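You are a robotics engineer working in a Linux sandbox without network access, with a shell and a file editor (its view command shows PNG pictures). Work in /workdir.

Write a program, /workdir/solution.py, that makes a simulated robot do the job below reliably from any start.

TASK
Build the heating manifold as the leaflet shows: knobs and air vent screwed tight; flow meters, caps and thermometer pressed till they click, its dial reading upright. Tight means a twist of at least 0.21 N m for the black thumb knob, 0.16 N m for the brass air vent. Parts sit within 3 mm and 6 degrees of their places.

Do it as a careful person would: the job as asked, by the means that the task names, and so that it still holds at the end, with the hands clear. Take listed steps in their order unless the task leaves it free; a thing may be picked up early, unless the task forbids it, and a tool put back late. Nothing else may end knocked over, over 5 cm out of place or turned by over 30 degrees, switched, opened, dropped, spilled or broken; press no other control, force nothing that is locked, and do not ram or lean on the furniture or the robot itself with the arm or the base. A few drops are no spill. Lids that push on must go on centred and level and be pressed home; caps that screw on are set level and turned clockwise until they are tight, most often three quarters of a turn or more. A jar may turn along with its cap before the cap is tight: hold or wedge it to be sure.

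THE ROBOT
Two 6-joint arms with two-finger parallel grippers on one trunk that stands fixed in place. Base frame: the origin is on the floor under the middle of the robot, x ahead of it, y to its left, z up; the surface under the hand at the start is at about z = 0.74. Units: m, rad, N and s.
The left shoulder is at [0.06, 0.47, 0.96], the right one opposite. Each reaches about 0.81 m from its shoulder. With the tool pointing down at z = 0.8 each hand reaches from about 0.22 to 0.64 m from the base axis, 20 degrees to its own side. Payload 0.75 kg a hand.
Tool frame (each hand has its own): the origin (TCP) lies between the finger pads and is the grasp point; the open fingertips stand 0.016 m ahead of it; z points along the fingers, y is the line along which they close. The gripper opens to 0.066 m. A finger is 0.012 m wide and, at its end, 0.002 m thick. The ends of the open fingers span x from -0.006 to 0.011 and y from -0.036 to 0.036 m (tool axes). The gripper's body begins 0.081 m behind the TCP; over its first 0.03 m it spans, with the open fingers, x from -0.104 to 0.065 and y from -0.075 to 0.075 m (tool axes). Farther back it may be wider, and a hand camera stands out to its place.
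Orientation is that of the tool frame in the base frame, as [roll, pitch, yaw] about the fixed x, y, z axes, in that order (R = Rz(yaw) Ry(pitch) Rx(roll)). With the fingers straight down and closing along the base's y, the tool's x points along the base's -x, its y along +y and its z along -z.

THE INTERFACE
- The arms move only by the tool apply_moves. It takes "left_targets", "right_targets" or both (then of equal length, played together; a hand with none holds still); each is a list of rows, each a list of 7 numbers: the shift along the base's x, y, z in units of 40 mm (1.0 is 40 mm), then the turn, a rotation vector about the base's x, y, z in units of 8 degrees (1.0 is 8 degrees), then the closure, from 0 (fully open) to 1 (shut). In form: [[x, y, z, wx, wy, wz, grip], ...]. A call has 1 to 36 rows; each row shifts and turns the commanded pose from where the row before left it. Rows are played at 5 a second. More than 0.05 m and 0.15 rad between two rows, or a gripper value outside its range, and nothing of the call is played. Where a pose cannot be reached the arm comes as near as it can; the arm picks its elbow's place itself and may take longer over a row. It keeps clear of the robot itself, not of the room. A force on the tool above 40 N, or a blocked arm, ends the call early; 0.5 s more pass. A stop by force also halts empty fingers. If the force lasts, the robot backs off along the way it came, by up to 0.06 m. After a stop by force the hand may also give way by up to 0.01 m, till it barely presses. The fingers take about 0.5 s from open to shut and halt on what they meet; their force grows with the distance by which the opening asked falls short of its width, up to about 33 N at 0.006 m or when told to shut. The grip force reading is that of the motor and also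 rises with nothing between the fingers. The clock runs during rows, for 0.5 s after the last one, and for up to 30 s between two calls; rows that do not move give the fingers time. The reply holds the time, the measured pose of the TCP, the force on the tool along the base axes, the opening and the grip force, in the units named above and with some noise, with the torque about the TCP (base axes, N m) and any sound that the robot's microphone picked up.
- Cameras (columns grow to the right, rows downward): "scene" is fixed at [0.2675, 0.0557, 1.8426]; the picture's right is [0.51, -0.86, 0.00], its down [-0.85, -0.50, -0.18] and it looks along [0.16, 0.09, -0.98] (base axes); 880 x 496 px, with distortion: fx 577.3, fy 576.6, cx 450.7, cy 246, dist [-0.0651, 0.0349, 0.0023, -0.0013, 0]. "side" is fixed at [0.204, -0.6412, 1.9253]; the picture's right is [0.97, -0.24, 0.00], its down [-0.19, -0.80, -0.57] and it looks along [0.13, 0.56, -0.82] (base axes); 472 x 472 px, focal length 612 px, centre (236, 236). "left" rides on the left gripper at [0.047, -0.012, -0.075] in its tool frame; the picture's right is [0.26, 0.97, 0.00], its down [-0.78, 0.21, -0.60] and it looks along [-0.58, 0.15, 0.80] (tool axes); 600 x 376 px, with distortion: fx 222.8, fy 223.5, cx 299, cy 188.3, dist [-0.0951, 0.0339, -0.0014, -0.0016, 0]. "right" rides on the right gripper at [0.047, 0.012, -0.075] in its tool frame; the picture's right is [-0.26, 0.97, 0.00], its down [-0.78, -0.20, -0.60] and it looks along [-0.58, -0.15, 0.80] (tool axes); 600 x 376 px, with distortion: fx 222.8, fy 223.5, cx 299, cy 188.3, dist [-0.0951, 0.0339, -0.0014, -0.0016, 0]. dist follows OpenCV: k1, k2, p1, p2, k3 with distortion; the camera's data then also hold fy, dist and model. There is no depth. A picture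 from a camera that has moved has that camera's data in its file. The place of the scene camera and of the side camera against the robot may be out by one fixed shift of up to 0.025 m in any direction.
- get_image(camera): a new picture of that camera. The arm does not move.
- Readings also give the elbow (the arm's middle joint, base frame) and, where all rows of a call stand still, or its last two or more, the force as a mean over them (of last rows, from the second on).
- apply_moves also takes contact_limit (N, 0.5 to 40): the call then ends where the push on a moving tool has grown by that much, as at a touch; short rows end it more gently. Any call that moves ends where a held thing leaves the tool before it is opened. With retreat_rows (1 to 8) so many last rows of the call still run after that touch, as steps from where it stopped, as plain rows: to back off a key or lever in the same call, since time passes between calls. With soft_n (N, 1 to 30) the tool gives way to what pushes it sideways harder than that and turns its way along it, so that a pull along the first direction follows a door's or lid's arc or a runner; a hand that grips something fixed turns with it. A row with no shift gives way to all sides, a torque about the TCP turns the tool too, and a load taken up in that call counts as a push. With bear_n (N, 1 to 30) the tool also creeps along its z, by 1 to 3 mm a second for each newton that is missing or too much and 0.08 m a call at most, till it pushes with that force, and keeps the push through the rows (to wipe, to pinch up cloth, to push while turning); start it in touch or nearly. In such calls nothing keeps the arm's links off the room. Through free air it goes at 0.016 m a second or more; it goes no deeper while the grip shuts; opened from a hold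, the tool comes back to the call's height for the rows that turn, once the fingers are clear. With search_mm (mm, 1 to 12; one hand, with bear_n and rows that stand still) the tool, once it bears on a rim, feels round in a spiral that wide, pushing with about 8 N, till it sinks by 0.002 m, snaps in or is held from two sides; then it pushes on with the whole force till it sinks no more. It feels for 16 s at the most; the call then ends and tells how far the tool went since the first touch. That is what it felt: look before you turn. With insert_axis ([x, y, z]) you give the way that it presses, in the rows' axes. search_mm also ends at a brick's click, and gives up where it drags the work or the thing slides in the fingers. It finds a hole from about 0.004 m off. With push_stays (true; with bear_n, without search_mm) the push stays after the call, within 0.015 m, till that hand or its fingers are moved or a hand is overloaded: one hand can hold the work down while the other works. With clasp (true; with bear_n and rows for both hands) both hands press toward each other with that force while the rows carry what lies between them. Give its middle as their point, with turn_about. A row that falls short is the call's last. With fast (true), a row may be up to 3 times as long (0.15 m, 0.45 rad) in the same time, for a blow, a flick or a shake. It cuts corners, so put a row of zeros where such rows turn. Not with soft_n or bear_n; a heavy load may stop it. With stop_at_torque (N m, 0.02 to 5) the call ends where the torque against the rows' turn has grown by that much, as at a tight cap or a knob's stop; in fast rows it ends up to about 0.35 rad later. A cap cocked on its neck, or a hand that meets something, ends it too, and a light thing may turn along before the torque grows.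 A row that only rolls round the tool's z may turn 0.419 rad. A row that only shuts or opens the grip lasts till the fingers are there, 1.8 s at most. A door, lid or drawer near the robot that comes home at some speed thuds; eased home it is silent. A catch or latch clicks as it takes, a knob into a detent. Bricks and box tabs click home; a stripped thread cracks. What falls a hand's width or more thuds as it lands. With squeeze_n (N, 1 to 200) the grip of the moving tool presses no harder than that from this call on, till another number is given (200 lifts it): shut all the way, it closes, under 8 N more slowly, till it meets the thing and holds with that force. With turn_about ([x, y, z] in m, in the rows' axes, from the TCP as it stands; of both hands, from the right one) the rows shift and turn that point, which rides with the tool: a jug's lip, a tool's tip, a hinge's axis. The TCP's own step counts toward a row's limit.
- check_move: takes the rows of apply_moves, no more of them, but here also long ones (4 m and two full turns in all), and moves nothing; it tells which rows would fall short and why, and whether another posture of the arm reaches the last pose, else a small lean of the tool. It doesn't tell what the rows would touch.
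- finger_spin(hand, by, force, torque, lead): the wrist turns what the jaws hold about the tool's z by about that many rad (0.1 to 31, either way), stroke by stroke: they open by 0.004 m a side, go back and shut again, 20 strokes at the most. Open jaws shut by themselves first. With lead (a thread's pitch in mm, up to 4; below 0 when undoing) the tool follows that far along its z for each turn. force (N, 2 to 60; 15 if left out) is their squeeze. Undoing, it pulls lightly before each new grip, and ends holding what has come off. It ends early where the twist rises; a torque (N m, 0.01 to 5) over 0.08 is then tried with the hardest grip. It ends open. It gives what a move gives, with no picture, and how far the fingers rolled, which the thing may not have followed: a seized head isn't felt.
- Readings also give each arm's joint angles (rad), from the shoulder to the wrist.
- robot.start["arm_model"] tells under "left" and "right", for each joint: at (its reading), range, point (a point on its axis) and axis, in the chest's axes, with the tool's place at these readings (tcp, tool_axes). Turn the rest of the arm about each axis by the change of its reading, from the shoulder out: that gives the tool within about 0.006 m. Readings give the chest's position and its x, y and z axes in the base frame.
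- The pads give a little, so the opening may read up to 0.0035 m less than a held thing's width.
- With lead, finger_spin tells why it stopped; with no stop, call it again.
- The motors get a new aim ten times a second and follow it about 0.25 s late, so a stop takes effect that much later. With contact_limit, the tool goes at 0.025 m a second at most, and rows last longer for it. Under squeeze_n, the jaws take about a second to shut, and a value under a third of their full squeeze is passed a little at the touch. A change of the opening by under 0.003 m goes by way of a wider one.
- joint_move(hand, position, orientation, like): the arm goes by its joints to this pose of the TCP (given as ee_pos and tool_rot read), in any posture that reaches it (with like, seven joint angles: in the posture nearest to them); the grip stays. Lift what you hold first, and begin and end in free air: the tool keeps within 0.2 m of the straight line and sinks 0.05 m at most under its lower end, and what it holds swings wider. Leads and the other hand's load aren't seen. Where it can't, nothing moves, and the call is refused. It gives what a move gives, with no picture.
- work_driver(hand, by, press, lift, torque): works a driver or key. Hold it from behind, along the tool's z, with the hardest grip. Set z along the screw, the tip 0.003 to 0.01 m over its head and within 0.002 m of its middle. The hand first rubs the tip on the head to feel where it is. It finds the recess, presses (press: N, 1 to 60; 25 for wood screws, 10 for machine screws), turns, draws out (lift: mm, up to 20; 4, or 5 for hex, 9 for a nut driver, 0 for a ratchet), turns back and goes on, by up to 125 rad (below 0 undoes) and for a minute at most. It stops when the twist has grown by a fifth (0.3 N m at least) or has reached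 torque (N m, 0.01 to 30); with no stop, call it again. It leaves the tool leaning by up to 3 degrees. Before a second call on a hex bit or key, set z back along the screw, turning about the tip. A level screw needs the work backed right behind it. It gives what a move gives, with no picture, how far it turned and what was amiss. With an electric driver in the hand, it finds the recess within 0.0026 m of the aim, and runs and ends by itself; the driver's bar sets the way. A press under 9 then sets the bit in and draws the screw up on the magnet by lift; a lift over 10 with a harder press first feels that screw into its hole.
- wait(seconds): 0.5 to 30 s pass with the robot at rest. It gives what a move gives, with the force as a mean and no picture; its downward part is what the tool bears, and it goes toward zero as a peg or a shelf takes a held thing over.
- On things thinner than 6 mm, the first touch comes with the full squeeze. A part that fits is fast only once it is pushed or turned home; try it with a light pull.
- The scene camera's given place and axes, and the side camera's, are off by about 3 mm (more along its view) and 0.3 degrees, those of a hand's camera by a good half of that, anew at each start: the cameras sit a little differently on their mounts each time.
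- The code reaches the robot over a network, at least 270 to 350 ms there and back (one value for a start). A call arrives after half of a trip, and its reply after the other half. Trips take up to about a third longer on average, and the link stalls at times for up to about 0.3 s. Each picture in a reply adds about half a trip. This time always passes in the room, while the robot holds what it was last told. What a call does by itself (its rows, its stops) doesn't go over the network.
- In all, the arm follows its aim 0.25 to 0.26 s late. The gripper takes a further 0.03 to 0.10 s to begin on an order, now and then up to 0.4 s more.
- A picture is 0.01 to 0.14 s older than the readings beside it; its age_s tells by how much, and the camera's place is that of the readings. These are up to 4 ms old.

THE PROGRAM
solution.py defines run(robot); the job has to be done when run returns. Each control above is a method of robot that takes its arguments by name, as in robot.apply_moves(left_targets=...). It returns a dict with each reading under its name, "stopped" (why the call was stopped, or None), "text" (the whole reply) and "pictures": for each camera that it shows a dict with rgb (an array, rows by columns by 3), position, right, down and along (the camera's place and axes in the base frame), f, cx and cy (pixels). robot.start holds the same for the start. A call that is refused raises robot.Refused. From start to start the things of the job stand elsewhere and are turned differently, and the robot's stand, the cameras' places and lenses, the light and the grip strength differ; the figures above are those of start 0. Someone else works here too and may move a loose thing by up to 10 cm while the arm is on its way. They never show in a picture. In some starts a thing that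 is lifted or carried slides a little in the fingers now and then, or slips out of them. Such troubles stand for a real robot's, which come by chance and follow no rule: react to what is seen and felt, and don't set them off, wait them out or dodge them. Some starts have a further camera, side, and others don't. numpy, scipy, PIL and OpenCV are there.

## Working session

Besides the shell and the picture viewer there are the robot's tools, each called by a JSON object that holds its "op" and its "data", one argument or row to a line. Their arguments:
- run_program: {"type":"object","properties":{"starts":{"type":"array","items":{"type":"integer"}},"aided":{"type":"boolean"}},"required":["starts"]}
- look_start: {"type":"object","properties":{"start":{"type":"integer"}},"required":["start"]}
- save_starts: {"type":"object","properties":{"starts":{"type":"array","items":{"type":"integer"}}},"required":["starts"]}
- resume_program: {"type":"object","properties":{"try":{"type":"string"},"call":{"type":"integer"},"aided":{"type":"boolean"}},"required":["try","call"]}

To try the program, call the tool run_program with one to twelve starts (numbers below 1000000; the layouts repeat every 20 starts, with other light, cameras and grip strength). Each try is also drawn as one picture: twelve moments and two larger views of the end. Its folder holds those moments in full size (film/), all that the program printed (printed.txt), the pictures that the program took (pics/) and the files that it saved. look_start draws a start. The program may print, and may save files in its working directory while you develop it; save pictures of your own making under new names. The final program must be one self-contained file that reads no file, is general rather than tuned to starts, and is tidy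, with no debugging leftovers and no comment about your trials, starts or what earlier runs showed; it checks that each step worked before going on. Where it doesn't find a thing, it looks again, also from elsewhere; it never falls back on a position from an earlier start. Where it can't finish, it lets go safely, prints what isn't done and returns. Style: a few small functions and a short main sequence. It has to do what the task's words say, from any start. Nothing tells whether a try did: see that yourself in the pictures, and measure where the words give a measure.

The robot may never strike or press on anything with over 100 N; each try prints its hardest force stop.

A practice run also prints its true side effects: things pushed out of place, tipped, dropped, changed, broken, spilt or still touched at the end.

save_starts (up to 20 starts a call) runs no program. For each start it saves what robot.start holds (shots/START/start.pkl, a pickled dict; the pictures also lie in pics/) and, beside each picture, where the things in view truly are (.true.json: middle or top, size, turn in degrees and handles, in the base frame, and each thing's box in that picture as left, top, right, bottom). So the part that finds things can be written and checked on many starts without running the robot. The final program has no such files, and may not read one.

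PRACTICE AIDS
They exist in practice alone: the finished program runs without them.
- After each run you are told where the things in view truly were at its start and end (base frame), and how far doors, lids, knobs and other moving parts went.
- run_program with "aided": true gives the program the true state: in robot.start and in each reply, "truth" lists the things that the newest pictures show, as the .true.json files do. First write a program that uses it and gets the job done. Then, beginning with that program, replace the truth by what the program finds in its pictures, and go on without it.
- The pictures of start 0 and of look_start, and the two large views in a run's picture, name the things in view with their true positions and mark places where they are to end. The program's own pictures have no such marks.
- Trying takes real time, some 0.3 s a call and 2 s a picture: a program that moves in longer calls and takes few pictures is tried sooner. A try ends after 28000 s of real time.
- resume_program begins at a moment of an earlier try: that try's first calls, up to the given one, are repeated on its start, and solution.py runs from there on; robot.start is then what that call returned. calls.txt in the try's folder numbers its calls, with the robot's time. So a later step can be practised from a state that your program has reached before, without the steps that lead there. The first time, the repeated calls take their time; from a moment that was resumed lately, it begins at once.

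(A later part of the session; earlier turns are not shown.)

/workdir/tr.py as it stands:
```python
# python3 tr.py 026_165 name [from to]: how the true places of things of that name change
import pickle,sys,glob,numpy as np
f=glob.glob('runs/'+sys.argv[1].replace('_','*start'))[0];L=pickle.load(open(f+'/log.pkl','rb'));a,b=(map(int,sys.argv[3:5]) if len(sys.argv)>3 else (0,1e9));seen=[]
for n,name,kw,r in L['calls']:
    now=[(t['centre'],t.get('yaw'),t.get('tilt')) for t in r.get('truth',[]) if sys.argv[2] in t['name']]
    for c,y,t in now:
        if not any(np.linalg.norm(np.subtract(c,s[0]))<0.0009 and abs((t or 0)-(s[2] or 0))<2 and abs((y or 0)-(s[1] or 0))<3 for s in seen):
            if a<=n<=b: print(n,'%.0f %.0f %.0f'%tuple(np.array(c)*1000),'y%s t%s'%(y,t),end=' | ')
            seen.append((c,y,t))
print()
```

{"op": "run_program", "data": {
  "starts": [1101,1102,1107,1108,1109,1115],
  "aided": true
}}

```text
start 1101: the program ran to its end; ended at 1368 s after 727 calls; force stops 1, the hardest at 40 N; side effects: none; picture: runs/031_start1101/film.png
truly, at the start (base frame, m): red-banded supply bar middle [0.372, 0.01, 0.762], turned 92.0 degrees; blue-banded return bar middle [0.226, 0.042, 0.762], turned 88.0 degrees; clamp bridge middle [0.434, -0.171, 0.747], turned 106.0 degrees; clamp bridge middle [0.568, -0.112, 0.747], turned -17.0 degrees; brass valve insert middle [0.462, 0.216, 0.754], turned 88.0 degrees; brass valve insert middle [0.584, 0.334, 0.754], turned -177.0 degrees; brass valve insert middle [0.367, 0.18, 0.754], turned -12.0 degrees; brass valve insert middle [0.309, 0.182, 0.754], turned -111.0 degrees; black thumb knob middle [0.384, -0.318, 0.749], turned 87.0 degrees; black thumb knob middle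 [0.607, 0.031, 0.749], turned -157.0 degrees; flow meter middle [0.214, 0.266, 0.769], turned 23.0 degrees; blue valve cap middle [0.312, -0.167, 0.757], turned -35.0 degrees; flow meter middle [0.304, 0.091, 0.769], turned 135.0 degrees; blue valve cap middle [0.684, -0.187, 0.757], turned -162.0 degrees; flow meter middle [0.515, 0.413, 0.769], turned -92.0 degrees; blue valve cap middle [0.454, -0.262, 0.757], turned -171.0 degrees
truly, at the end (base frame, m): red-banded supply bar middle [0.505, 0.051, 0.786], turned -90.0 degrees; blue-banded return bar middle [0.431, 0.05, 0.786], turned -90.0 degrees; clamp bridge middle [0.476, 0.172, 0.794], turned -90.0 degrees; clamp bridge middle [0.568, -0.112, 0.747], turned -17.0 degrees; brass valve insert middle [0.462, 0.216, 0.754], turned 88.0 degrees; brass valve insert middle [0.331, -0.084, 0.754], turned 170.0 degrees; brass valve insert middle [0.367, 0.18, 0.754], turned -12.0 degrees; brass valve insert middle [0.309, 0.182, 0.754], turned -111.0 degrees; black thumb knob middle [0.384, -0.318, 0.749], turned 87.0 degrees; black thumb knob middle [0.336, 0.011, 0.749], turned 63.0 degrees; flow meter middle [0.214, 0.266, 0.769], turned 23.0 degrees; blue valve cap middle [0.312, -0.167, 0.757], turned -35.0 degrees; flow meter middle [0.304, 0.091, 0.769], turned 135.0 degrees; blue valve cap middle [0.684, -0.187, 0.757], turned -162.0 degrees; flow meter middle [0.515, 0.413, 0.769], turned -92.0 degrees; blue valve cap middle [0.454, -0.262, 0.757], turned -171.0 degrees
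.2 held [0.2 -0.5 -0.2|-1.1 -0.7 -0.0]
T vent l tilt33 n424 h 9.6 m_spiral [0.3 1.4 10.8|-0.3 0.7 -0.1] f-3 -> 10.8 at [0.3 1.4 10.8|-0.3 0.7 -0.1] w29.2 held [4.1 -4.0 0.7|-5.3 -5.2 -0.1]
T vent l tilt25 n439 h 8.0 h 2.4 at [0.7 -1.8 2.4|-0.6 -0.7 -0.2] w29.2 held [-0.1 -0.3 -0.0|-0.9 -0.7 -0.0]
   stop: nd): it sank and bears again, or is held from two sides; the comm
T vent l tilt23 n457 h 5.4 h 8.2 m_search [-6.5 1.1 -10.3|-0.8 -0.5 0.5] f4 -> -10.2 at [-6.3 1.1 -10.2|-0.7 -0.8 0.3] w28.9 held [-12.7 15.6 9.6|18.8 14.0 -1.2]
T vent l tilt47 n474 h 11.2 m_press [1.4 -1.6 11.5|-0.4 -0.5 0.0] f-3 -> 11.5 at [1.4 -1.6 11.5|-0.4 -0.5 0.0] w28.9 held [0.1 -0.2 0.0|0.2 0.4 -0.0]
T vent l tilt47 n486 h 11.5 m_spiral [-2.0 4.3 13.3|1.7 1.6 0.2] f-4 -> 13.3 at [-2.0 4.3 13.3|1.7 1.6 0.2] w28.9 held [-0.2 0.8 0.2|0.9 0.2 -0.0]
   stop: nd): it sank and bears again, or is held from two sides; the comm
T insert l tilt10 n571 h 11.0 m_press [0.6 -0.2 16.4|-0.2 0.5 -0.4] f-5 -> 16.4 at [0.6 -0.2 16.4|-0.2 0.5 -0.4] w17.9 held [-0.7 0.6 0.3|0.5 0.7 -0.0]
T insert l tilt12 n585 h 6.0 h 2.3 at [0.2 0.0 2.3|0.4 -0.1 0.0] w17.9 held [-0.5 0.3 0.0|0.5 0.7 -0.0]
T insert l tilt14 n595 h 12.1 m_spiral [0.8 3.1 17.6|0.2 0.1 0.4] f-6 -> 17.6 at [0.8 3.1 17.6|0.2 0.1 0.4] w17.9 held [-1.0 1.2 0.1|0.5 0.5 0.0]
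T insert l tilt21 n607 h 12.1 m_search [11.5 -11.7 12.5|-3.5 -2.5 -1.1] f9 -> 12.5 at [11.5 -11.7 12.5|-3.5 -2.5 -1.1] w17.6 held [-1.3 1.1 0.3|0.3 0.4 0.0]
T insert l tilt35 n621 h 7.3 h 3.7 at [-0.4 0.1 3.7|-0.6 0.2 0.2] w17.6 held [0.3 -0.2 -0.2|-0.1 0.0 0.0]
T insert l tilt36 n631 h 10.8 m_press [-1.9 -0.8 13.9|-1.0 0.1 -0.1] f-8 -> 13.9 at [-1.9 -0.8 13.9|-1.0 0.1 -0.1] w17.6 held [0.3 -0.2 -0.1|-0.3 -0.3 -0.0]
T insert l tilt35 n645 h 4.2 h 1.7 at [0.1 0.1 1.7|-0.1 0.1 -0.3] w17.6 held [0.2 -0.2 -0.2|-0.1 -0.0 0.0]
T insert l tilt34 n657 h 9.0 h 3.3 at [0.6 -0.2 3.3|0.7 0.4 0.2] w17.6 held [-0.5 0.4 0.1|-0.1 0.0 -0.0]
T insert l tilt34 n671 h 5.0 h 2.1 at [0.9 -0.5 2.1|0.1 0.1 0.5] w17.2 held [0.6 -0.6 -0.3|-0.3 -0.4 -0.0]
T insert l tilt35 n683 h 12.3 m_spiral [1.5 2.7 18.1|2.0 0.5 0.4] f-6 -> 18.1 at [1.5 2.7 18.1|2.0 0.5 0.4] w17.5 held [-0.0 -0.0 0.0|-0.1 0.2 -0.0]
T insert l tilt34 n695 h 7.3 h 3.4 at [-0.2 0.0 3.4|-0.3 0.7 0.1] w17.5 held [-0.3 0.0 0.2|-0.4 0.0 0.0]
T insert l tilt29 n707 h 11.0 m_search [6.2 -9.5 13.0|-2.7 -3.0 1.2] f5 -> 13.0 at [6.2 -9.5 13.0|-2.7 -3.0 1.2] w17.8 held [0.3 -0.1 -0.0|0.2 0.1 0.0]
calls 727 clock 1368 real 1818 cpu 82 rss 282

start 1102: the program ran to its end; ended at 1903 s after 849 calls; force stops 3, the hardest at 40 N; side effects: none; picture: runs/031_start1102/film.png
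truly, at the start (base frame, m): red-banded supply bar middle [0.322, 0.026, 0.762], turned -91.0 degrees; blue-banded return bar middle [0.242, 0.049, 0.762], turned -94.0 degrees; clamp bridge middle [0.249, -0.18, 0.747], turned 10.0 degrees; clamp bridge middle [0.605, -0.311, 0.747], turned -111.0 degrees; brass valve insert middle [0.253, 0.228, 0.754], turned -71.0 degrees; brass valve insert middle [0.208, 0.268, 0.754], turned 51.0 degrees; brass valve insert middle [0.391, -0.019, 0.754], turned -132.0 degrees; brass valve insert middle [0.605, 0.33, 0.754], turned -6.0 degrees; black thumb knob middle [0.422, -0.164, 0.749], turned -26.0 degrees; black thumb knob middle [0.588, -0.142, 0.749], turned 99.0 degrees; flow meter middle [0.437, 0.391, 0.769], turned -171.0 degrees; blue valve cap middle [0.611, 0.008, 0.757], turned 142.0 degrees; flow meter middle [0.351, 0.194, 0.769], turned -91.0 degrees; blue valve cap middle [0.48, -0.261, 0.757], turned -117.0 degrees; flow meter middle [0.408, 0.217, 0.769], turned -159.0 degrees; blue valve cap middle [0.632, 0.159, 0.757], turned 14.0 degrees
truly, at the end (base frame, m): red-banded supply bar middle [0.494, 0.036, 0.815], turned -95.0 degrees; blue-banded return bar middle [0.431, 0.051, 0.786], turned -90.0 degrees; clamp bridge middle [0.249, -0.18, 0.747], turned 10.0 degrees; clamp bridge middle [0.476, 0.172, 0.796], turned 92.0 degrees; brass valve insert middle [0.253, 0.228, 0.754], turned -71.0 degrees; brass valve insert middle [0.208, 0.268, 0.754], turned 51.0 degrees; brass valve insert middle [0.391, -0.019, 0.754], turned -132.0 degrees; brass valve insert middle [0.336, 0.132, 0.754], turned -39.0 degrees; black thumb knob middle [0.276, 0.091, 0.749], turned 20.0 degrees; black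 thumb knob middle [0.588, -0.142, 0.749], turned 99.0 degrees; flow meter middle [0.437, 0.391, 0.769], turned -171.0 degrees; blue valve cap middle [0.339, -0.18, 0.757], turned 11.0 degrees; flow meter middle [0.351, 0.194, 0.769], turned -91.0 degrees; blue valve cap middle [0.48, -0.261, 0.757], turned -117.0 degrees; flow meter middle [0.408, 0.217, 0.769], turned -159.0 degrees; blue valve cap middle [0.632, 0.159, 0.757], turned 14.0 degrees
|0.3 0.4 -0.2] w28.5 held [-0.0 -0.2 0.3|0.3 0.1 -0.0]
T knob l tilt1 n518 h 6.3 h 6.2 at [0.1 0.1 6.2|0.5 0.7 -0.0] w28.4 held [-0.3 -0.5 -1.3|-0.2 0.1 -0.0]
T knob l tilt1 n529 h 13.4 m_press [2.5 -1.2 19.0|0.3 -0.3 0.1] f-5 -> 19.0 at [2.5 -1.2 19.0|0.3 -0.3 0.1] w28.4 held [0.1 0.0 -0.6|0.4 0.1 -0.0]
T knob l tilt1 n543 h 13.1 m_spiral [-0.3 -0.8 19.0|0.7 0.3 0.1] f-5 -> 19.0 at [-0.3 -0.8 19.0|0.7 0.3 0.1] w28.4 held [0.0 -0.1 -0.3|0.4 0.1 -0.0]
T knob l tilt2 n556 h 6.2 h 6.1 at [0.2 -0.3 6.1|0.1 0.3 -0.0] w28.4 held [-0.1 0.1 0.1|0.0 -0.0 -0.0]
   stop: nd): it sank and bears again, or is held from two sides; the comm
T vent l tilt47 n594 h 10.9 m_search [1.9 -2.1 4.1|-1.5 -2.7 -0.3] f0 -> 3.4 at [3.3 -1.5 3.4|-0.7 0.0 0.5] w29.3 held [2.2 -1.7 0.5|-1.1 -1.3 -0.2]
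T vent l tilt44 n608 h 11.3 m_press [-0.2 -0.8 15.9|-0.2 0.2 0.1] f-4 -> 15.9 at [-0.2 -0.8 15.9|-0.2 0.2 0.1] w29.2 held [0.4 -0.1 0.0|-0.2 -0.5 -0.0]
T vent l tilt43 n622 h 10.6 m_spiral [-4.4 0.3 4.3|1.2 -0.6 -0.9] f-2 -> 4.4 at [-4.2 0.3 4.4|1.0 -0.5 -0.6] w29.3 held [-0.9 -0.8 0.8|-1.2 0.2 0.1]
T insert l tilt11 n700 h 10.0 h 0.9 at [0.6 0.8 0.9|0.2 0.2 -0.2] w17.4 held [-0.2 -0.4 -0.1|-0.3 0.3 -0.0]
T insert l tilt11 n711 h 6.8 h 1.9 at [0.4 -0.3 1.9|0.1 0.3 0.1] w17.4 held [0.3 -0.3 -0.4|-0.2 0.0 -0.0]
T insert l tilt11 n721 h 7.6 h 4.2 at [1.0 -0.3 4.2|0.2 -0.7 -0.2] w17.4 held [0.2 -0.9 3.9|-5.7 -6.8 -0.2]
T insert l tilt2 n733 h 5.8 h 1.6 at [0.2 -0.2 1.6|0.3 0.2 0.1] w17.4 held [0.3 -0.0 0.1|0.2 -0.3 -0.0]
T insert l tilt3 n744 h 12.5 m_spiral [-0.1 -0.6 19.2|-0.5 -0.0 0.0] f-4 -> 19.2 at [-0.1 -0.6 19.2|-0.5 -0.0 0.0] w17.4 held [0.2 -0.1 -1.0|-0.0 -0.4 0.0]
T insert l tilt4 n757 h 13.1 m_search [20.2 -19.6 -0.8|-3.1 -4.0 -0.5] f5 -> -5.1 at [23.0 -20.3 -5.1|-0.0 -0.8 0.4] w17.4 held [1.1 -1.2 0.6|0.2 0.0 0.0]
T insert l tilt3 n771 h 9.0 h 5.3 at [3.9 -2.7 5.3|-0.6 -0.9 0.4] w17.4 held [-0.3 0.5 0.2|0.5 0.1 -0.0]
T insert l tilt3 n783 h 9.7 h 4.3 at [2.5 -1.7 4.3|-0.5 -0.1 0.4] w17.4 held [0.3 -0.0 -0.1|0.3 -0.2 0.0]
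T insert l tilt3 n796 h 9.9 h 5.5 at [2.7 -1.6 5.5|0.3 -0.9 0.3] w17.4 held [0.2 -0.1 0.5|-0.1 0.1 -0.0]
T insert l tilt2 n806 h 6.1 h 2.1 at [0.1 -0.2 2.1|0.4 0.3 -0.1] w17.4 held [0.3 -0.1 -0.2|0.0 -0.3 -0.0]
T insert l tilt3 n818 h 10.1 h 1.1 at [1.1 -0.5 1.1|0.1 -0.2 0.2] w17.4 held [0.1 -0.3 -0.4|-0.3 0.2 0.0]
T insert l tilt3 n831 h 8.6 h 2.0 at [-0.3 0.3 2.0|-0.4 0.3 0.1] w17.4 held [0.7 -0.1 0.2|0.1 -0.2 -0.0]
calls 849 clock 1903 real 2623 cpu 469 rss 277

start 1107: the program ran to its end; ended at 1142 s after 483 calls; force stops 0; side effects: none; picture: runs/031_start1107/film.png
truly, at the start (base frame, m): red-banded supply bar middle [0.345, 0.018, 0.762], turned -82.0 degrees; blue-banded return bar middle [0.241, -0.008, 0.762], turned -86.0 degrees; clamp bridge middle [0.476, -0.214, 0.747], turned -101.0 degrees; clamp bridge middle [0.323, -0.3, 0.747], turned -73.0 degrees; brass valve insert middle [0.271, 0.172, 0.754], turned 29.0 degrees; brass valve insert middle [0.606, 0.409, 0.754], turned 110.0 degrees; brass valve insert middle [0.594, 0.073, 0.754], turned -20.0 degrees; brass valve insert middle [0.536, 0.378, 0.754], turned 16.0 degrees; black thumb knob middle [0.66, -0.233, 0.749], turned 109.0 degrees; black thumb knob middle [0.262, -0.186, 0.749], turned 58.0 degrees; flow meter middle [0.219, 0.218, 0.769], turned 98.0 degrees; blue valve cap middle [0.575, -0.315, 0.757], turned 44.0 degrees; flow meter middle [0.629, 0.263, 0.769], turned -68.0 degrees; blue valve cap middle [0.327, -0.222, 0.757], turned -132.0 degrees; flow meter middle [0.29, 0.422, 0.769], turned -170.0 degrees; blue valve cap middle [0.685, -0.136, 0.757], turned -21.0 degrees
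truly, at the end (base frame, m): red-banded supply bar middle [0.505, 0.05, 0.786], turned -90.0 degrees; blue-banded return bar middle [0.432, 0.05, 0.786], turned -90.0 degrees; clamp bridge middle [0.476, 0.172, 0.794], turned 90.0 degrees; clamp bridge middle [0.328, -0.323, 0.747], turned -63.0 degrees; brass valve insert middle [0.271, 0.172, 0.754], turned 29.0 degrees; brass valve insert middle [0.606, 0.409, 0.754], turned 110.0 degrees; brass valve insert middle [0.594, 0.073, 0.754], turned -20.0 degrees; brass valve insert middle [0.601, 0.352, 0.75], turned 70.0 degrees; black thumb knob middle [0.271, 0.098, 0.749], turned 150.0 degrees; black thumb knob middle [0.262, -0.186, 0.749], turned 58.0 degrees; flow meter middle [0.219, 0.218, 0.769], turned 98.0 degrees; blue valve cap middle [0.575, -0.315, 0.757], turned 44.0 degrees; flow meter middle [0.629, 0.263, 0.769], turned -68.0 degrees; blue valve cap middle [0.327, -0.222, 0.757], turned -132.0 degrees; flow meter middle [0.29, 0.422, 0.769], turned -170.0 degrees; blue valve cap middle [0.685, -0.136, 0.757], turned -21.0 degrees
Step 3, bridge: stopped in row 7 (right hand): the held thing left the tool; the commanded pose is now the measured one
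T knob l tilt1 n280 h 12.6 m_search [0.2 -12.1 8.2|-3.0 -2.4 -0.1] f6 -> 5.3 at [0.0 -12.7 5.3|-0.4 -0.3 -0.0] w28.0 held [-0.4 0.5 0.7|0.3 -0.1 0.0]
T knob l tilt1 n295 h 8.7 h 6.1 at [1.1 0.1 6.1|-0.3 -0.3 0.3] w28.0 held [0.2 -0.3 -0.3|0.3 0.1 0.0]
T knob l tilt1 n307 h 13.4 m_press [-3.4 1.9 21.8|-0.1 0.0 -0.2] f-5 -> 21.8 at [-3.4 1.9 21.8|-0.1 0.0 -0.2] w28.0 held [0.0 0.2 -0.0|0.5 0.1 0.0]
T knob l tilt2 n320 h 13.2 m_spiral [-0.6 -0.5 21.4|-0.9 0.9 -0.6] f-4 -> 21.4 at [-0.6 -0.5 21.4|-0.9 0.9 -0.6] w28.0 held [-0.1 0.2 0.2|0.4 0.1 0.0]
   stop: nd): it sank and bears again, or is held from two sides; the comm
T knob l tilt2 n333 h 12.9 m_search [7.1 -8.8 7.1|-2.4 -3.0 -0.1] f2 -> 6.4 at [7.1 -8.9 6.4|-0.4 -0.3 -0.2] w28.0 held [-0.1 0.2 0.1|0.5 0.2 0.0]
T knob l tilt2 n348 h 13.1 m_press [-1.7 -0.2 19.1|-0.4 0.8 0.4] f-5 -> 19.1 at [-1.7 -0.2 19.1|-0.4 0.8 0.4] w27.9 held [-0.1 0.1 -0.0|0.4 0.2 -0.0]
T knob l tilt4 n362 h 13.3 m_spiral [-2.1 -0.1 23.5|-1.3 -0.4 -0.3] f-3 -> 23.5 at [-2.1 -0.1 23.5|-1.3 -0.4 -0.3] w27.9 held [-0.1 0.1 0.1|0.3 0.3 0.0]
T knob l tilt4 n375 h 8.4 h 5.4 at [1.3 0.6 5.4|-0.3 -0.7 0.0] w28.0 held [-0.3 0.1 -1.7|-0.1 0.3 -0.0]
calls 483 clock 1142 real 1418 cpu 138 rss 277

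start 1108: the program ran to its end; ended at 1127 s after 572 calls; force stops 0; side effects: none; picture: runs/031_start1108/film.png
truly, at the start (base frame, m): red-banded supply bar middle [0.329, 0.072, 0.762], turned -90.0 degrees; blue-banded return bar middle [0.247, 0.051, 0.762], turned -93.0 degrees; clamp bridge middle [0.223, -0.217, 0.747], turned 175.0 degrees; clamp bridge middle [0.361, -0.24, 0.747], turned -27.0 degrees; brass valve insert middle [0.349, 0.419, 0.754], turned 175.0 degrees; brass valve insert middle [0.403, 0.424, 0.754], turned -29.0 degrees; brass valve insert middle [0.708, 0.256, 0.754], turned -25.0 degrees; brass valve insert middle [0.383, 0.041, 0.754], turned 158.0 degrees; black thumb knob middle [0.542, -0.308, 0.749], turned -164.0 degrees; black thumb knob middle [0.293, -0.174, 0.749], turned -5.0 degrees; flow meter middle [0.308, 0.481, 0.769], turned 169.0 degrees; blue valve cap middle [0.325, -0.12, 0.757], turned -62.0 degrees; flow meter middle [0.307, 0.414, 0.769], turned -156.0 degrees; blue valve cap middle [0.605, 0.024, 0.757], turned -154.0 degrees; flow meter middle [0.589, 0.163, 0.769], turned -44.0 degrees; blue valve cap middle [0.637, -0.161, 0.757], turned -179.0 degrees
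truly, at the end (base frame, m): red-banded supply bar middle [0.506, 0.05, 0.786], turned -90.0 degrees; blue-banded return bar middle [0.431, 0.05, 0.786], turned -90.0 degrees; clamp bridge middle [0.223, -0.217, 0.747], turned 175.0 degrees; clamp bridge middle [0.475, 0.172, 0.794], turned 89.0 degrees; brass valve insert middle [0.349, 0.419, 0.754], turned 175.0 degrees; brass valve insert middle [0.403, 0.424, 0.754], turned -29.0 degrees; brass valve insert middle [0.708, 0.256, 0.754], turned -25.0 degrees; brass valve insert middle [0.325, 0.05, 0.754], turned 113.0 degrees; black thumb knob middle [0.472, -0.269, 0.749], turned -161.0 degrees; black thumb knob middle [0.293, -0.174, 0.749], turned -5.0 degrees; flow meter middle [0.308, 0.481, 0.769], turned 169.0 degrees; blue valve cap middle [0.325, -0.12, 0.757], turned -62.0 degrees; flow meter middle [0.307, 0.414, 0.769], turned -156.0 degrees; blue valve cap middle [0.49, 0.408, 0.757], turned 6.0 degrees; flow meter middle [0.589, 0.163, 0.769], turned -44.0 degrees; blue valve cap middle [0.637, -0.161, 0.757], turned -179.0 degrees
 0.4 0.3|0.3 0.4 0.0]
T vent l tilt48 n303 h 8.9 h 8.9 m_spiral [2.1 1.4 11.4|0.6 -1.5 1.3] f-6 -> 11.4 at [2.1 1.4 11.4|0.6 -1.5 1.3] w28.8 held [0.0 0.4 -0.1|0.4 -0.0 -0.0]
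T vent l tilt47 n317 h 5.5 h 1.5 at [0.7 -0.5 1.5|0.5 -0.3 -0.5] w29.0 held [-0.7 0.2 0.5|0.0 0.6 0.0]
T vent l tilt48 n327 h 9.8 m_search [4.3 -9.9 10.7|-3.0 -1.1 1.3] f6 -> 10.7 at [4.3 -9.9 10.7|-3.0 -1.1 1.3] w28.7 held [-0.2 -0.5 -0.8|0.6 1.8 0.0]
T vent l tilt51 n340 h 7.8 h 7.3 m_press [0.1 0.1 7.1|-0.5 -0.2 -0.2] f-1 -> 5.1 at [-0.0 -0.2 5.1|-0.7 -0.4 0.3] w28.7 held [-0.6 1.0 0.7|0.4 -0.1 -0.0]
T vent l tilt51 n358 h 6.4 h 3.6 at [-0.9 0.4 3.6|-0.6 -0.1 -0.5] w28.7 held [-0.4 0.3 0.5|-0.2 -0.1 0.0]
T vent l tilt50 n370 h 7.4 h 7.5 m_spiral [-1.6 2.0 11.7|0.9 -1.2 1.3] f-5 -> 11.7 at [-1.6 2.0 11.7|0.9 -1.2 1.3] w28.7 held [0.0 0.7 0.2|0.6 0.4 0.0]
   stop: nd): it sank and bears again, or is held from two sides; the comm
T vent l tilt51 n386 h 8.1 h 7.9 m_search [-10.2 -18.7 -1.6|-3.4 -2.2 3.0] f-2 -> -3.1 at [-11.5 -18.1 -3.1|0.2 0.2 0.0] w28.8 held [-1.0 -0.7 -0.3|-1.2 -0.2 0.1]
T insert l tilt19 n428 h 13.0 m_press [-2.0 -0.6 15.1|-1.0 0.4 0.1] f-7 -> 15.1 at [-2.0 -0.6 15.1|-1.0 0.4 0.1] w17.4 held [0.3 -0.3 -0.2|0.1 0.4 -0.0]
T insert l tilt19 n441 h 5.7 h 0.6 at [0.6 -0.5 0.6|-0.8 0.7 0.1] w17.4 held [0.5 -0.3 -0.2|-0.0 0.1 -0.0]
T insert l tilt19 n455 h 8.1 h 3.3 at [1.3 -1.6 3.3|-0.4 -0.4 -0.1] w17.4 held [0.4 -0.1 -0.0|0.3 -0.0 0.0]
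T insert l tilt19 n465 h 7.2 h 2.2 at [1.1 0.1 2.2|0.3 -0.7 -0.2] w17.4 held [0.4 -0.3 -0.1|0.1 0.1 -0.0]
T insert l tilt20 n477 h 9.4 h 9.1 m_spiral [4.2 1.3 18.3|0.4 -0.5 0.1] f-5 -> 18.3 at [4.2 1.3 18.3|0.4 -0.5 0.1] w17.4 held [-1.1 0.7 0.8|0.2 1.1 -0.0]
T insert l tilt21 n490 h 8.4 h 2.2 at [-0.3 1.2 2.2|-0.5 -0.1 0.5] w17.4 held [1.1 -0.9 -0.2|-0.3 -0.7 -0.0]
T insert l tilt20 n502 h 9.2 h -0.1 at [1.4 -0.7 -0.1|0.3 0.1 0.4] w17.4 held [-0.2 0.5 0.8|0.5 0.4 0.0]
T insert l tilt21 n512 h 5.4 h 2.4 at [1.2 -0.6 2.4|-0.2 -0.3 -0.3] w17.4 held [0.2 0.0 0.1|0.4 -0.1 0.0]
T insert l tilt21 n523 h 8.4 h 3.6 at [0.9 -0.1 3.6|-0.4 0.2 0.1] w17.4 held [0.8 -0.7 -0.3|-0.6 -0.4 0.0]
T insert l tilt21 n533 h 6.8 h 3.4 at [1.4 0.1 3.4|-0.3 -1.0 -0.1] w17.7 held [0.4 -0.3 0.1|-0.3 -0.4 0.0]
T insert l tilt19 n545 h 7.0 h 3.2 at [1.3 0.1 3.2|0.1 0.2 -0.3] w17.6 held [0.6 -0.5 -0.2|-0.6 -0.5 -0.0]
T insert l tilt19 n557 h 8.6 h 1.9 at [1.5 -1.4 1.9|-1.1 0.1 0.0] w17.6 held [0.3 -0.1 0.2|-0.3 -0.4 -0.0]
calls 572 clock 1127 real 1487 cpu 79 rss 274

start 1109: the program ran to its end; ended at 1106 s after 543 calls; force stops 3, the hardest at 40 N; side effects: none; picture: runs/031_start1109/film.png
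truly, at the start (base frame, m): red-banded supply bar middle [0.348, 0.096, 0.762], turned -91.0 degrees; blue-banded return bar middle [0.26, 0.123, 0.762], turned -84.0 degrees; clamp bridge middle [0.515, -0.199, 0.747], turned 1.0 degrees; clamp bridge middle [0.621, -0.225, 0.747], turned 171.0 degrees; brass valve insert middle [0.319, 0.473, 0.754], turned -137.0 degrees; brass valve insert middle [0.579, 0.185, 0.754], turned 174.0 degrees; brass valve insert middle [0.207, 0.379, 0.754], turned 93.0 degrees; brass valve insert middle [0.616, 0.341, 0.754], turned -139.0 degrees; black thumb knob middle [0.358, -0.162, 0.749], turned 126.0 degrees; black thumb knob middle [0.605, -0.015, 0.749], turned 150.0 degrees; flow meter middle [0.374, 0.453, 0.769], turned 35.0 degrees; blue valve cap middle [0.314, -0.259, 0.757], turned 83.0 degrees; flow meter middle [0.595, 0.267, 0.769], turned 149.0 degrees; blue valve cap middle [0.442, -0.122, 0.757], turned -58.0 degrees; flow meter middle [0.212, 0.33, 0.769], turned -154.0 degrees; blue valve cap middle [0.569, -0.122, 0.757], turned 100.0 degrees
truly, at the end (base frame, m): red-banded supply bar middle [0.506, 0.1, 0.786], turned -90.0 degrees; blue-banded return bar middle [0.431, 0.101, 0.786], turned -90.0 degrees; clamp bridge middle [0.475, 0.222, 0.794], turned 90.0 degrees; clamp bridge middle [0.621, -0.225, 0.747], turned 171.0 degrees; brass valve insert middle [0.286, 0.148, 0.754], turned -179.0 degrees; brass valve insert middle [0.579, 0.185, 0.754], turned 174.0 degrees; brass valve insert middle [0.207, 0.379, 0.754], turned 93.0 degrees; brass valve insert middle [0.616, 0.341, 0.754], turned -139.0 degrees; black thumb knob middle [0.358, -0.162, 0.749], turned 126.0 degrees; black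 thumb knob middle [0.325, 0.09, 0.749], turned -11.0 degrees; flow meter middle [0.374, 0.453, 0.769], turned 35.0 degrees; blue valve cap middle [0.314, -0.259, 0.757], turned 83.0 degrees; flow meter middle [0.595, 0.267, 0.769], turned 149.0 degrees; blue valve cap middle [0.442, -0.122, 0.757], turned -58.0 degrees; flow meter middle [0.212, 0.33, 0.769], turned -154.0 degrees; blue valve cap middle [0.569, -0.122, 0.757], turned 100.0 degrees
 0.3 -0.0]
T knob l tilt2 n221 h 7.9 h 6.4 at [-0.7 0.2 6.4|-0.4 -0.4 0.1] w28.2 held [1.0 -0.8 -1.3|-0.2 -0.1 0.1]
T knob l tilt2 n233 h 13.3 m_spiral [-0.0 -1.9 20.8|-0.8 -1.1 -0.2] f-4 -> 20.8 at [-0.0 -1.9 20.8|-0.8 -1.1 -0.2] w28.0 held [0.1 -0.0 -0.4|-0.0 0.1 0.0]
T knob l tilt3 n246 h 14.5 m_search [0.9 -13.1 8.3|-2.8 -4.8 -0.5] f7 -> 3.6 at [1.9 -13.6 3.6|0.0 -0.2 -0.2] w28.2 held [-3.2 2.3 2.5|12.6 18.8 -0.6]
T knob l tilt24 n261 h 7.8 h 6.6 at [-0.2 -0.3 6.6|0.1 -0.2 0.2] w28.1 held [0.1 -0.1 -0.2|-0.1 0.1 0.0]
T vent l tilt33 n296 h 6.3 h 4.0 at [-0.6 0.2 4.0|-0.1 -0.4 -0.1] w29.7 held [3.0 -2.3 -0.8|-1.7 -1.8 0.1]
T vent l tilt30 n310 h 8.7 h 3.4 at [0.6 -0.8 3.4|-0.1 -0.9 0.1] w29.1 held [-1.0 -0.4 0.7|-1.5 -0.2 0.1]
T vent l tilt30 n322 h 14.0 m_spiral [-6.3 0.5 6.3|0.8 -0.2 -1.3] f-5 -> 5.6 at [-5.6 -0.1 5.6|0.3 -0.4 -0.2] w29.2 held [3.2 -3.4 0.0|-4.9 -5.3 -0.1]
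T insert l tilt5 n393 h 5.3 h 0.2 at [-0.0 -0.1 0.2|-0.3 -0.2 0.1] w17.1 held [1.1 -0.5 -0.9|-0.5 -0.9 -0.0]
T insert l tilt5 n404 h 8.2 h 1.0 at [1.0 -1.0 1.0|-0.4 0.1 0.1] w17.0 held [0.3 -0.1 0.1|-0.0 -0.1 0.0]
T insert l tilt5 n415 h 7.8 h 0.1 at [1.4 0.1 0.1|0.4 -0.7 0.3] w17.0 held [0.4 -0.1 -0.0|-0.1 -0.2 0.0]
T insert l tilt5 n429 h 9.2 h 6.6 m_spiral [-2.7 1.4 12.6|0.4 -0.7 -0.1] f-3 -> 12.6 at [-2.7 1.4 12.6|0.4 -0.7 -0.1] w17.3 held [0.7 -0.4 1.3|0.1 -0.1 0.0]
T insert l tilt16 n443 h 7.5 h 3.5 at [0.5 0.1 3.5|-0.4 -0.5 0.1] w17.3 held [0.3 -0.1 -0.0|-0.3 -0.6 -0.0]
T insert l tilt14 n454 h 9.1 h -0.2 at [1.3 -1.5 -0.2|-0.2 0.8 -0.1] w17.3 held [0.5 -0.1 -0.2|-0.1 -0.5 0.0]
T insert l tilt14 n466 h 8.7 h 3.2 at [0.8 -0.1 3.2|0.5 0.4 -0.3] w17.3 held [0.6 -0.2 -0.3|-0.4 -0.6 -0.0]
T insert l tilt13 n478 h 9.2 h 4.5 at [0.9 -0.3 4.5|-0.2 0.1 -0.1] w17.3 held [0.6 -0.0 -0.2|-0.2 -0.8 -0.0]
   stop: nd): it sank and bears again, or is held from two sides; the comm
T insert l tilt12 n489 h 8.9 h 7.9 m_search [14.1 -14.2 -0.9|-3.5 -2.9 -0.5] f1 -> -1.5 at [13.9 -13.0 -1.5|0.1 0.2 0.0] w17.3 held [-0.7 0.2 0.9|0.3 0.3 -0.0]
T insert l tilt12 n503 h 10.0 h 8.6 m_press [-0.2 -1.0 18.9|-0.5 0.9 -0.1] f-4 -> 18.9 at [-0.2 -1.0 18.9|-0.5 0.9 -0.1] w17.3 held [-0.4 0.6 0.7|0.8 0.3 0.0]
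T insert l tilt13 n517 h 9.5 h 1.0 at [2.5 -1.0 1.0|0.2 0.6 -0.2] w17.3 held [-1.6 0.4 1.3|-0.1 0.9 -0.0]
T insert l tilt15 n527 h 10.5 m_spiral [-2.2 2.1 11.5|0.7 0.6 -0.2] f-2 -> 11.5 at [-2.2 2.1 11.5|0.7 0.6 -0.2] w17.5 held [0.6 -0.5 0.1|-0.8 -0.5 0.0]
calls 543 clock 1106 real 1490 cpu 96 rss 271

start 1115: the program ran to its end; ended at 1824 s after 865 calls; force stops 0; side effects: none; picture: runs/031_start1115/film.png
truly, at the start (base frame, m): red-banded supply bar middle [0.376, 0.012, 0.762], turned -89.0 degrees; blue-banded return bar middle [0.306, 0.1, 0.762], turned -90.0 degrees; clamp bridge middle [0.288, -0.189, 0.747], turned 13.0 degrees; clamp bridge middle [0.461, -0.122, 0.747], turned -4.0 degrees; brass valve insert middle [0.601, 0.466, 0.754], turned 90.0 degrees; brass valve insert middle [0.283, 0.449, 0.754], turned -93.0 degrees; brass valve insert middle [0.503, 0.492, 0.754], turned -55.0 degrees; brass valve insert middle [0.636, 0.315, 0.754], turned 161.0 degrees; black thumb knob middle [0.554, -0.25, 0.749], turned 63.0 degrees; black thumb knob middle [0.511, -0.157, 0.749], turned 19.0 degrees; flow meter middle [0.552, 0.444, 0.769], turned -27.0 degrees; blue valve cap middle [0.641, 0.062, 0.757], turned -70.0 degrees; flow meter middle [0.721, 0.367, 0.769], turned 42.0 degrees; blue valve cap middle [0.513, -0.095, 0.757], turned -82.0 degrees; flow meter middle [0.35, 0.482, 0.769], turned -143.0 degrees; blue valve cap middle [0.311, -0.078, 0.757], turned -120.0 degrees
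truly, at the end (base frame, m): 
 l tilt39 n615 h 8.7 h 4.8 at [1.7 -1.1 4.8|-0.4 0.1 -0.0] w28.9 held [0.8 -0.7 -0.1|-0.7 -0.8 0.1]
T vent l tilt39 n627 h 9.9 m_spiral [-3.8 -0.1 5.1|1.5 -0.4 -1.7] f-2 -> 4.5 at [-2.4 -1.2 4.5|0.7 -0.4 -0.4] w29.0 held [1.0 -1.5 0.3|-1.3 -0.9 -0.0]
T vent l tilt36 n641 h 8.4 h 4.7 at [-1.0 -0.9 4.7|-0.0 0.1 -0.2] w29.1 held [1.0 -0.7 -0.1|-0.6 -0.9 0.0]
T vent l tilt36 n653 h 6.4 h 4.9 at [0.3 -1.1 4.9|-0.6 -1.0 -0.2] w29.0 held [0.1 -0.5 0.0|-0.7 -0.3 0.0]
T vent l tilt35 n667 h 9.3 h 9.1 m_search [7.2 -10.6 11.5|-3.7 -4.1 0.2] f5 -> 11.5 at [7.2 -10.6 11.5|-3.7 -4.1 0.2] w29.0 held [-0.1 0.4 0.2|0.6 0.3 0.1]
   stop: nd): it sank and bears again, or is held from two sides; the comm
T insert l tilt0 n705 h 11.1 m_search [0.8 -1.1 -0.6|0.0 0.4 0.1] f5 -> -0.6 at [0.8 -1.1 -0.6|0.0 0.4 0.1] w17.5 held [-0.5 0.4 -0.4|0.3 0.1 0.0]
T insert l tilt0 n719 h 12.0 m_press [0.2 -1.2 18.8|-0.1 0.4 -0.1] f-5 -> 18.8 at [0.2 -1.2 18.8|-0.1 0.4 -0.1] w17.5 held [0.2 -0.3 -0.9|-0.1 -0.5 0.0]
T insert l tilt0 n731 h 9.1 h 1.1 at [-0.1 -0.8 1.1|0.1 0.3 0.1] w17.5 held [0.4 0.3 -0.2|0.2 0.1 0.0]
T insert l tilt0 n743 h 7.6 h 2.6 at [1.0 -0.4 2.6|-0.0 -0.3 0.1] w17.5 held [0.0 -0.2 -0.6|-0.1 0.2 0.0]
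T insert l tilt16 n757 h 7.4 h 6.6 m_spiral [2.3 -1.6 23.0|-1.3 -1.4 -0.1] f-1 -> 23.0 at [2.3 -1.6 23.0|-1.3 -1.4 -0.1] w17.5 held [0.3 -0.2 0.7|-0.1 0.1 0.0]
   stop: nd): it sank and bears again, or is held from two sides; the comm
T insert l tilt3 n770 h 9.4 h 7.9 m_search [5.5 -4.2 1.7|-1.3 -3.6 -0.1] f0 -> 1.3 at [4.7 -3.6 1.3|-0.1 -0.3 -0.2] w17.5 held [-0.3 -0.3 0.3|0.0 -0.1 -0.0]
T insert l tilt2 n785 h 8.2 h 7.0 m_press [1.1 -2.9 7.9|-0.2 -0.6 -0.4] f-2 -> 7.7 at [2.7 -2.4 7.7|-0.2 -0.8 0.1] w17.5 held [-3.2 2.9 -0.3|8.4 10.7 0.3]
T insert l tilt11 n801 h 9.8 h 8.6 m_spiral [-2.6 1.4 14.3|-0.2 0.9 0.0] f-5 -> 14.3 at [-2.6 1.4 14.3|-0.2 0.9 0.0] w17.5 held [-3.6 2.5 1.9|5.9 8.6 0.2]
   stop: nd): it sank and bears again, or is held from two sides; the comm
T insert l tilt22 n815 h 10.8 m_search [4.6 -2.4 -1.5|-2.6 -2.5 -0.8] f0 -> -2.2 at [4.4 -2.0 -2.2|-0.3 -0.2 -0.0] w17.5 held [-0.8 0.7 0.8|0.5 0.3 0.0]
T insert l tilt23 n827 h 8.2 h 3.2 at [1.2 -2.1 3.2|-0.6 0.5 -0.0] w17.5 held [0.1 0.5 0.1|0.5 -0.2 0.0]
T insert l tilt23 n838 h 5.9 h 5.0 at [1.2 -1.0 5.0|-0.2 -0.2 0.1] w17.5 held [0.3 -0.0 -0.0|0.1 -0.4 0.0]
T insert l tilt23 n850 h 8.0 h 3.3 at [1.2 -1.3 3.3|-0.5 -0.2 0.1] w17.5 held [0.4 -0.0 -0.1|0.1 -0.4 0.0]
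calls 865 clock 1824 real 2647 cpu 543 rss 270
```

```bash
cd /workdir; for s in 1101 1102 1107 1108 1109 1115; do echo == $s; grep -h 'TROUBLE\|FAILED\|found ' runs/031_start$s/log.txt | sed -E 's/^ *([0-9]+) +[0-9]+ +/\1 /; s/ +/ /g' | cut -c1-130; done
```

```text
== 1101
37 found 21 of 21, cpu 22
503 FAILED stopped in row 7 (left hand): the force on the tool passed its limit at 40 N (the readings are from after the stop); th
551 found 17 of 17, cpu 13
== 1102
37 found 21 of 21, cpu 47
97 TROUBLE in approach : the return bar is not where it was
133 found 19 of 19, cpu 68
230 TROUBLE in check_seat : the bridge does not sit in its place
266 found 18 of 18, cpu 54
274 TROUBLE in shut : the fingers missed the bridge
312 found 18 of 18, cpu 59
355 TROUBLE in check_seat : the bridge does not sit in its place
391 found 18 of 18, cpu 94
639 FAILED stopped in row 6 (left hand): the force on the tool passed its limit at 40 N (the readings are from after the stop); th
640 TROUBLE in travel : stopped in row 7 (left hand): the force on the tool passed its limit at 40 N (the readings are from after 
641 TROUBLE in travel : stopped in row 7 (left hand): the force on the tool passed its limit at 40 N (the readings are from after 
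681 found 16 of 17, cpu 83
== 1107
37 found 21 of 21, cpu 23
144 TROUBLE in pick : stopped in row 7 (right hand): the held thing left the tool; the commanded pose is now the measured one
182 found 18 of 18, cpu 13
405 TROUBLE in shut : the fingers missed the vent
405 FAILED the fingers missed the vent
443 found 17 of 17, cpu 50
446 TROUBLE in approach : the insert is not where it was
446 FAILED the insert is not where it was
483 found 17 of 17, cpu 11
== 1108
37 found 21 of 21, cpu 31
202 TROUBLE in approach : the knob is not where it was
202 FAILED the knob is not where it was
239 found 17 of 17, cpu 15
== 1109
37 found 21 of 21, cpu 23
330 TROUBLE in lower : stopped in row 6 (left hand): the force on the tool passed its limit at 40 N (the readings are from after t
330 FAILED stopped in row 6 (left hand): the force on the tool passed its limit at 40 N (the readings are from after the stop); th
331 TROUBLE in travel : stopped in row 6 (left hand): the force on the tool passed its limit at 40 N (the readings are from after 
332 TROUBLE in travel : stopped in row 3 (left hand): the force on the tool passed its limit at 40 N (the readings are from after 
373 found 17 of 17, cpu 37
== 1115
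37 found 21 of 21, cpu 46
173 TROUBLE in check_seat : the bridge does not sit in its place
209 found 18 of 18, cpu 69
268 TROUBLE in check_seat : the bridge does not sit in its place
304 found 17 of 18, cpu 165
304 TROUBLE in next_move : no way to take the bridge
339 found 18 of 18, cpu 107
339 TROUBLE in next_move : no way to take the bridge
374 found 18 of 18, cpu 100
374 TROUBLE in next_move : no way to take the bridge
```

```bash
cd /workdir && ./ll 031 1115 140 173 150 | grep -v "fit#.*bridge.*/" | cut -c1-135; python3 tr.py 031_1115 bridge 150 180 | tail -12
```

```text
140 travel L (306.1 47.1 816.5 y59.9) -> [1.3 -3.6 11.6|-0.7 -1.2 -0.2]
146 settle L (306.5 49 761.2|0.3 0.5 y60.2) -> True [0.3 -0.1 0.5|-0.3 0 -0.1]
146 -> (308.3 52.2 739.7|-0.3 -0.5 y60.2)
147 shut L bridge 20 -> w19.7 F[0 0 3]
149 drop_off L True -> (523.2 218.3 787 y-0.3),(0 0 0 y180)
149 mount L bridge@(0, 122, 47) (0 0 0 y180)
149 insert L bridge@(0, 122, 47) (0 0 0 y180)
150 travel L (525.7 218.4 869.9|-0.4 -0.4 y179.2) -> [-2.4 6.9 0.2|-2.5 -0.2 0.1]
150 offer L bridge@(0, 122, 47) (0 0 0 y180)
151 lower L (523.2 218.3 787 y179.7) 44 -> 46.04 [0.1 -0.1 46|0.3 0 0.1]w19.7 F[16 -8 -3]
152 fit#92 assembly 0.45/0.26 [-0.8 0.1 -0.5|0 -0.5 0]
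153 lower L (522.1 218.4 786.5|-0.5 0 y179.7) 35 -> 33.75 [-1.9 -0.5 33.8|-0.1 0.9 0.3]w19.7 F[ 2 -1 3]
154 fit#96 assembly 0.44/0.26 [-0.7 0.5 -0.8|0.1 -0.4 0.1]
154 -> (522 218.7 786.5|-0.4 -0.1 y179.8)
162 settle L (524.2 218.8 836.9|0 -0.4 y179.6) -> True [0.5 -0.4 1.1|0.3 0.3 0.1]
163 lower L (522 218.7 786.5|-0.4 -0.1 y179.8) 24 -> 24.07 [-0.3 0.2 24.1|-0.2 -0.2 -0.1]w19.7 F[0 0 3]
164 lower L (522 218.7 786.5|-0.4 -0.1 y179.8) 15 -> 16.26 [-0.3 -0.8 16.3|-0.2 -0.1 -0.3]w19.7 F[0 0 4]
165 lower L (522 218.7 786.5|-0.4 -0.1 y179.8) -1 -> 4.746 [1.3 -0.9 4.7|-0.2 -0.8 0]w19.7 F[-2 1 11]
167 let_go L 44 -> 
167 check_seat L bridge(523.2 218.3 787 y179.7) bridge@(0, 122, 47)
168 fit#97 assembly 0.43/0.30 [-0.9 0.5 -0.5|0.1 -0.3 0.1]
170 fit#99 assembly 0.45/0.37 [-1 0.5 0|0.1 -0.3 -0.1]
172 fit#101 assembly 0.46/0.45 [-0.8 0.5 0.1|0.1 -0.3 -0.1]
173 TROUBLE in check_seat : the bridge does not sit in its place
173 free_hands 
150 531 215 855 y89.0 t3 | 151 529 221 840 y90.0 t0 | 153 526 221 827 y90.0 t0 | 155 527 222 821 y90.0 t0 | 156 527 223 820 y90.0 t0 | 157 527 222 820 y90.0 t0 | 158 527 222 819 y90.0 t0 | 159 528 222 857 y90.0 t0 | 160 528 222 837 y90.0 t1 | 161 527 222 827 y90.0 t1 | 162 527 222 822 y90.0 t1 | 163 527 222 818 y90.0 t1 | 164 527 221 810 y90.0 t1 | 165 527 221 800 y90.0 t0 | 
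```

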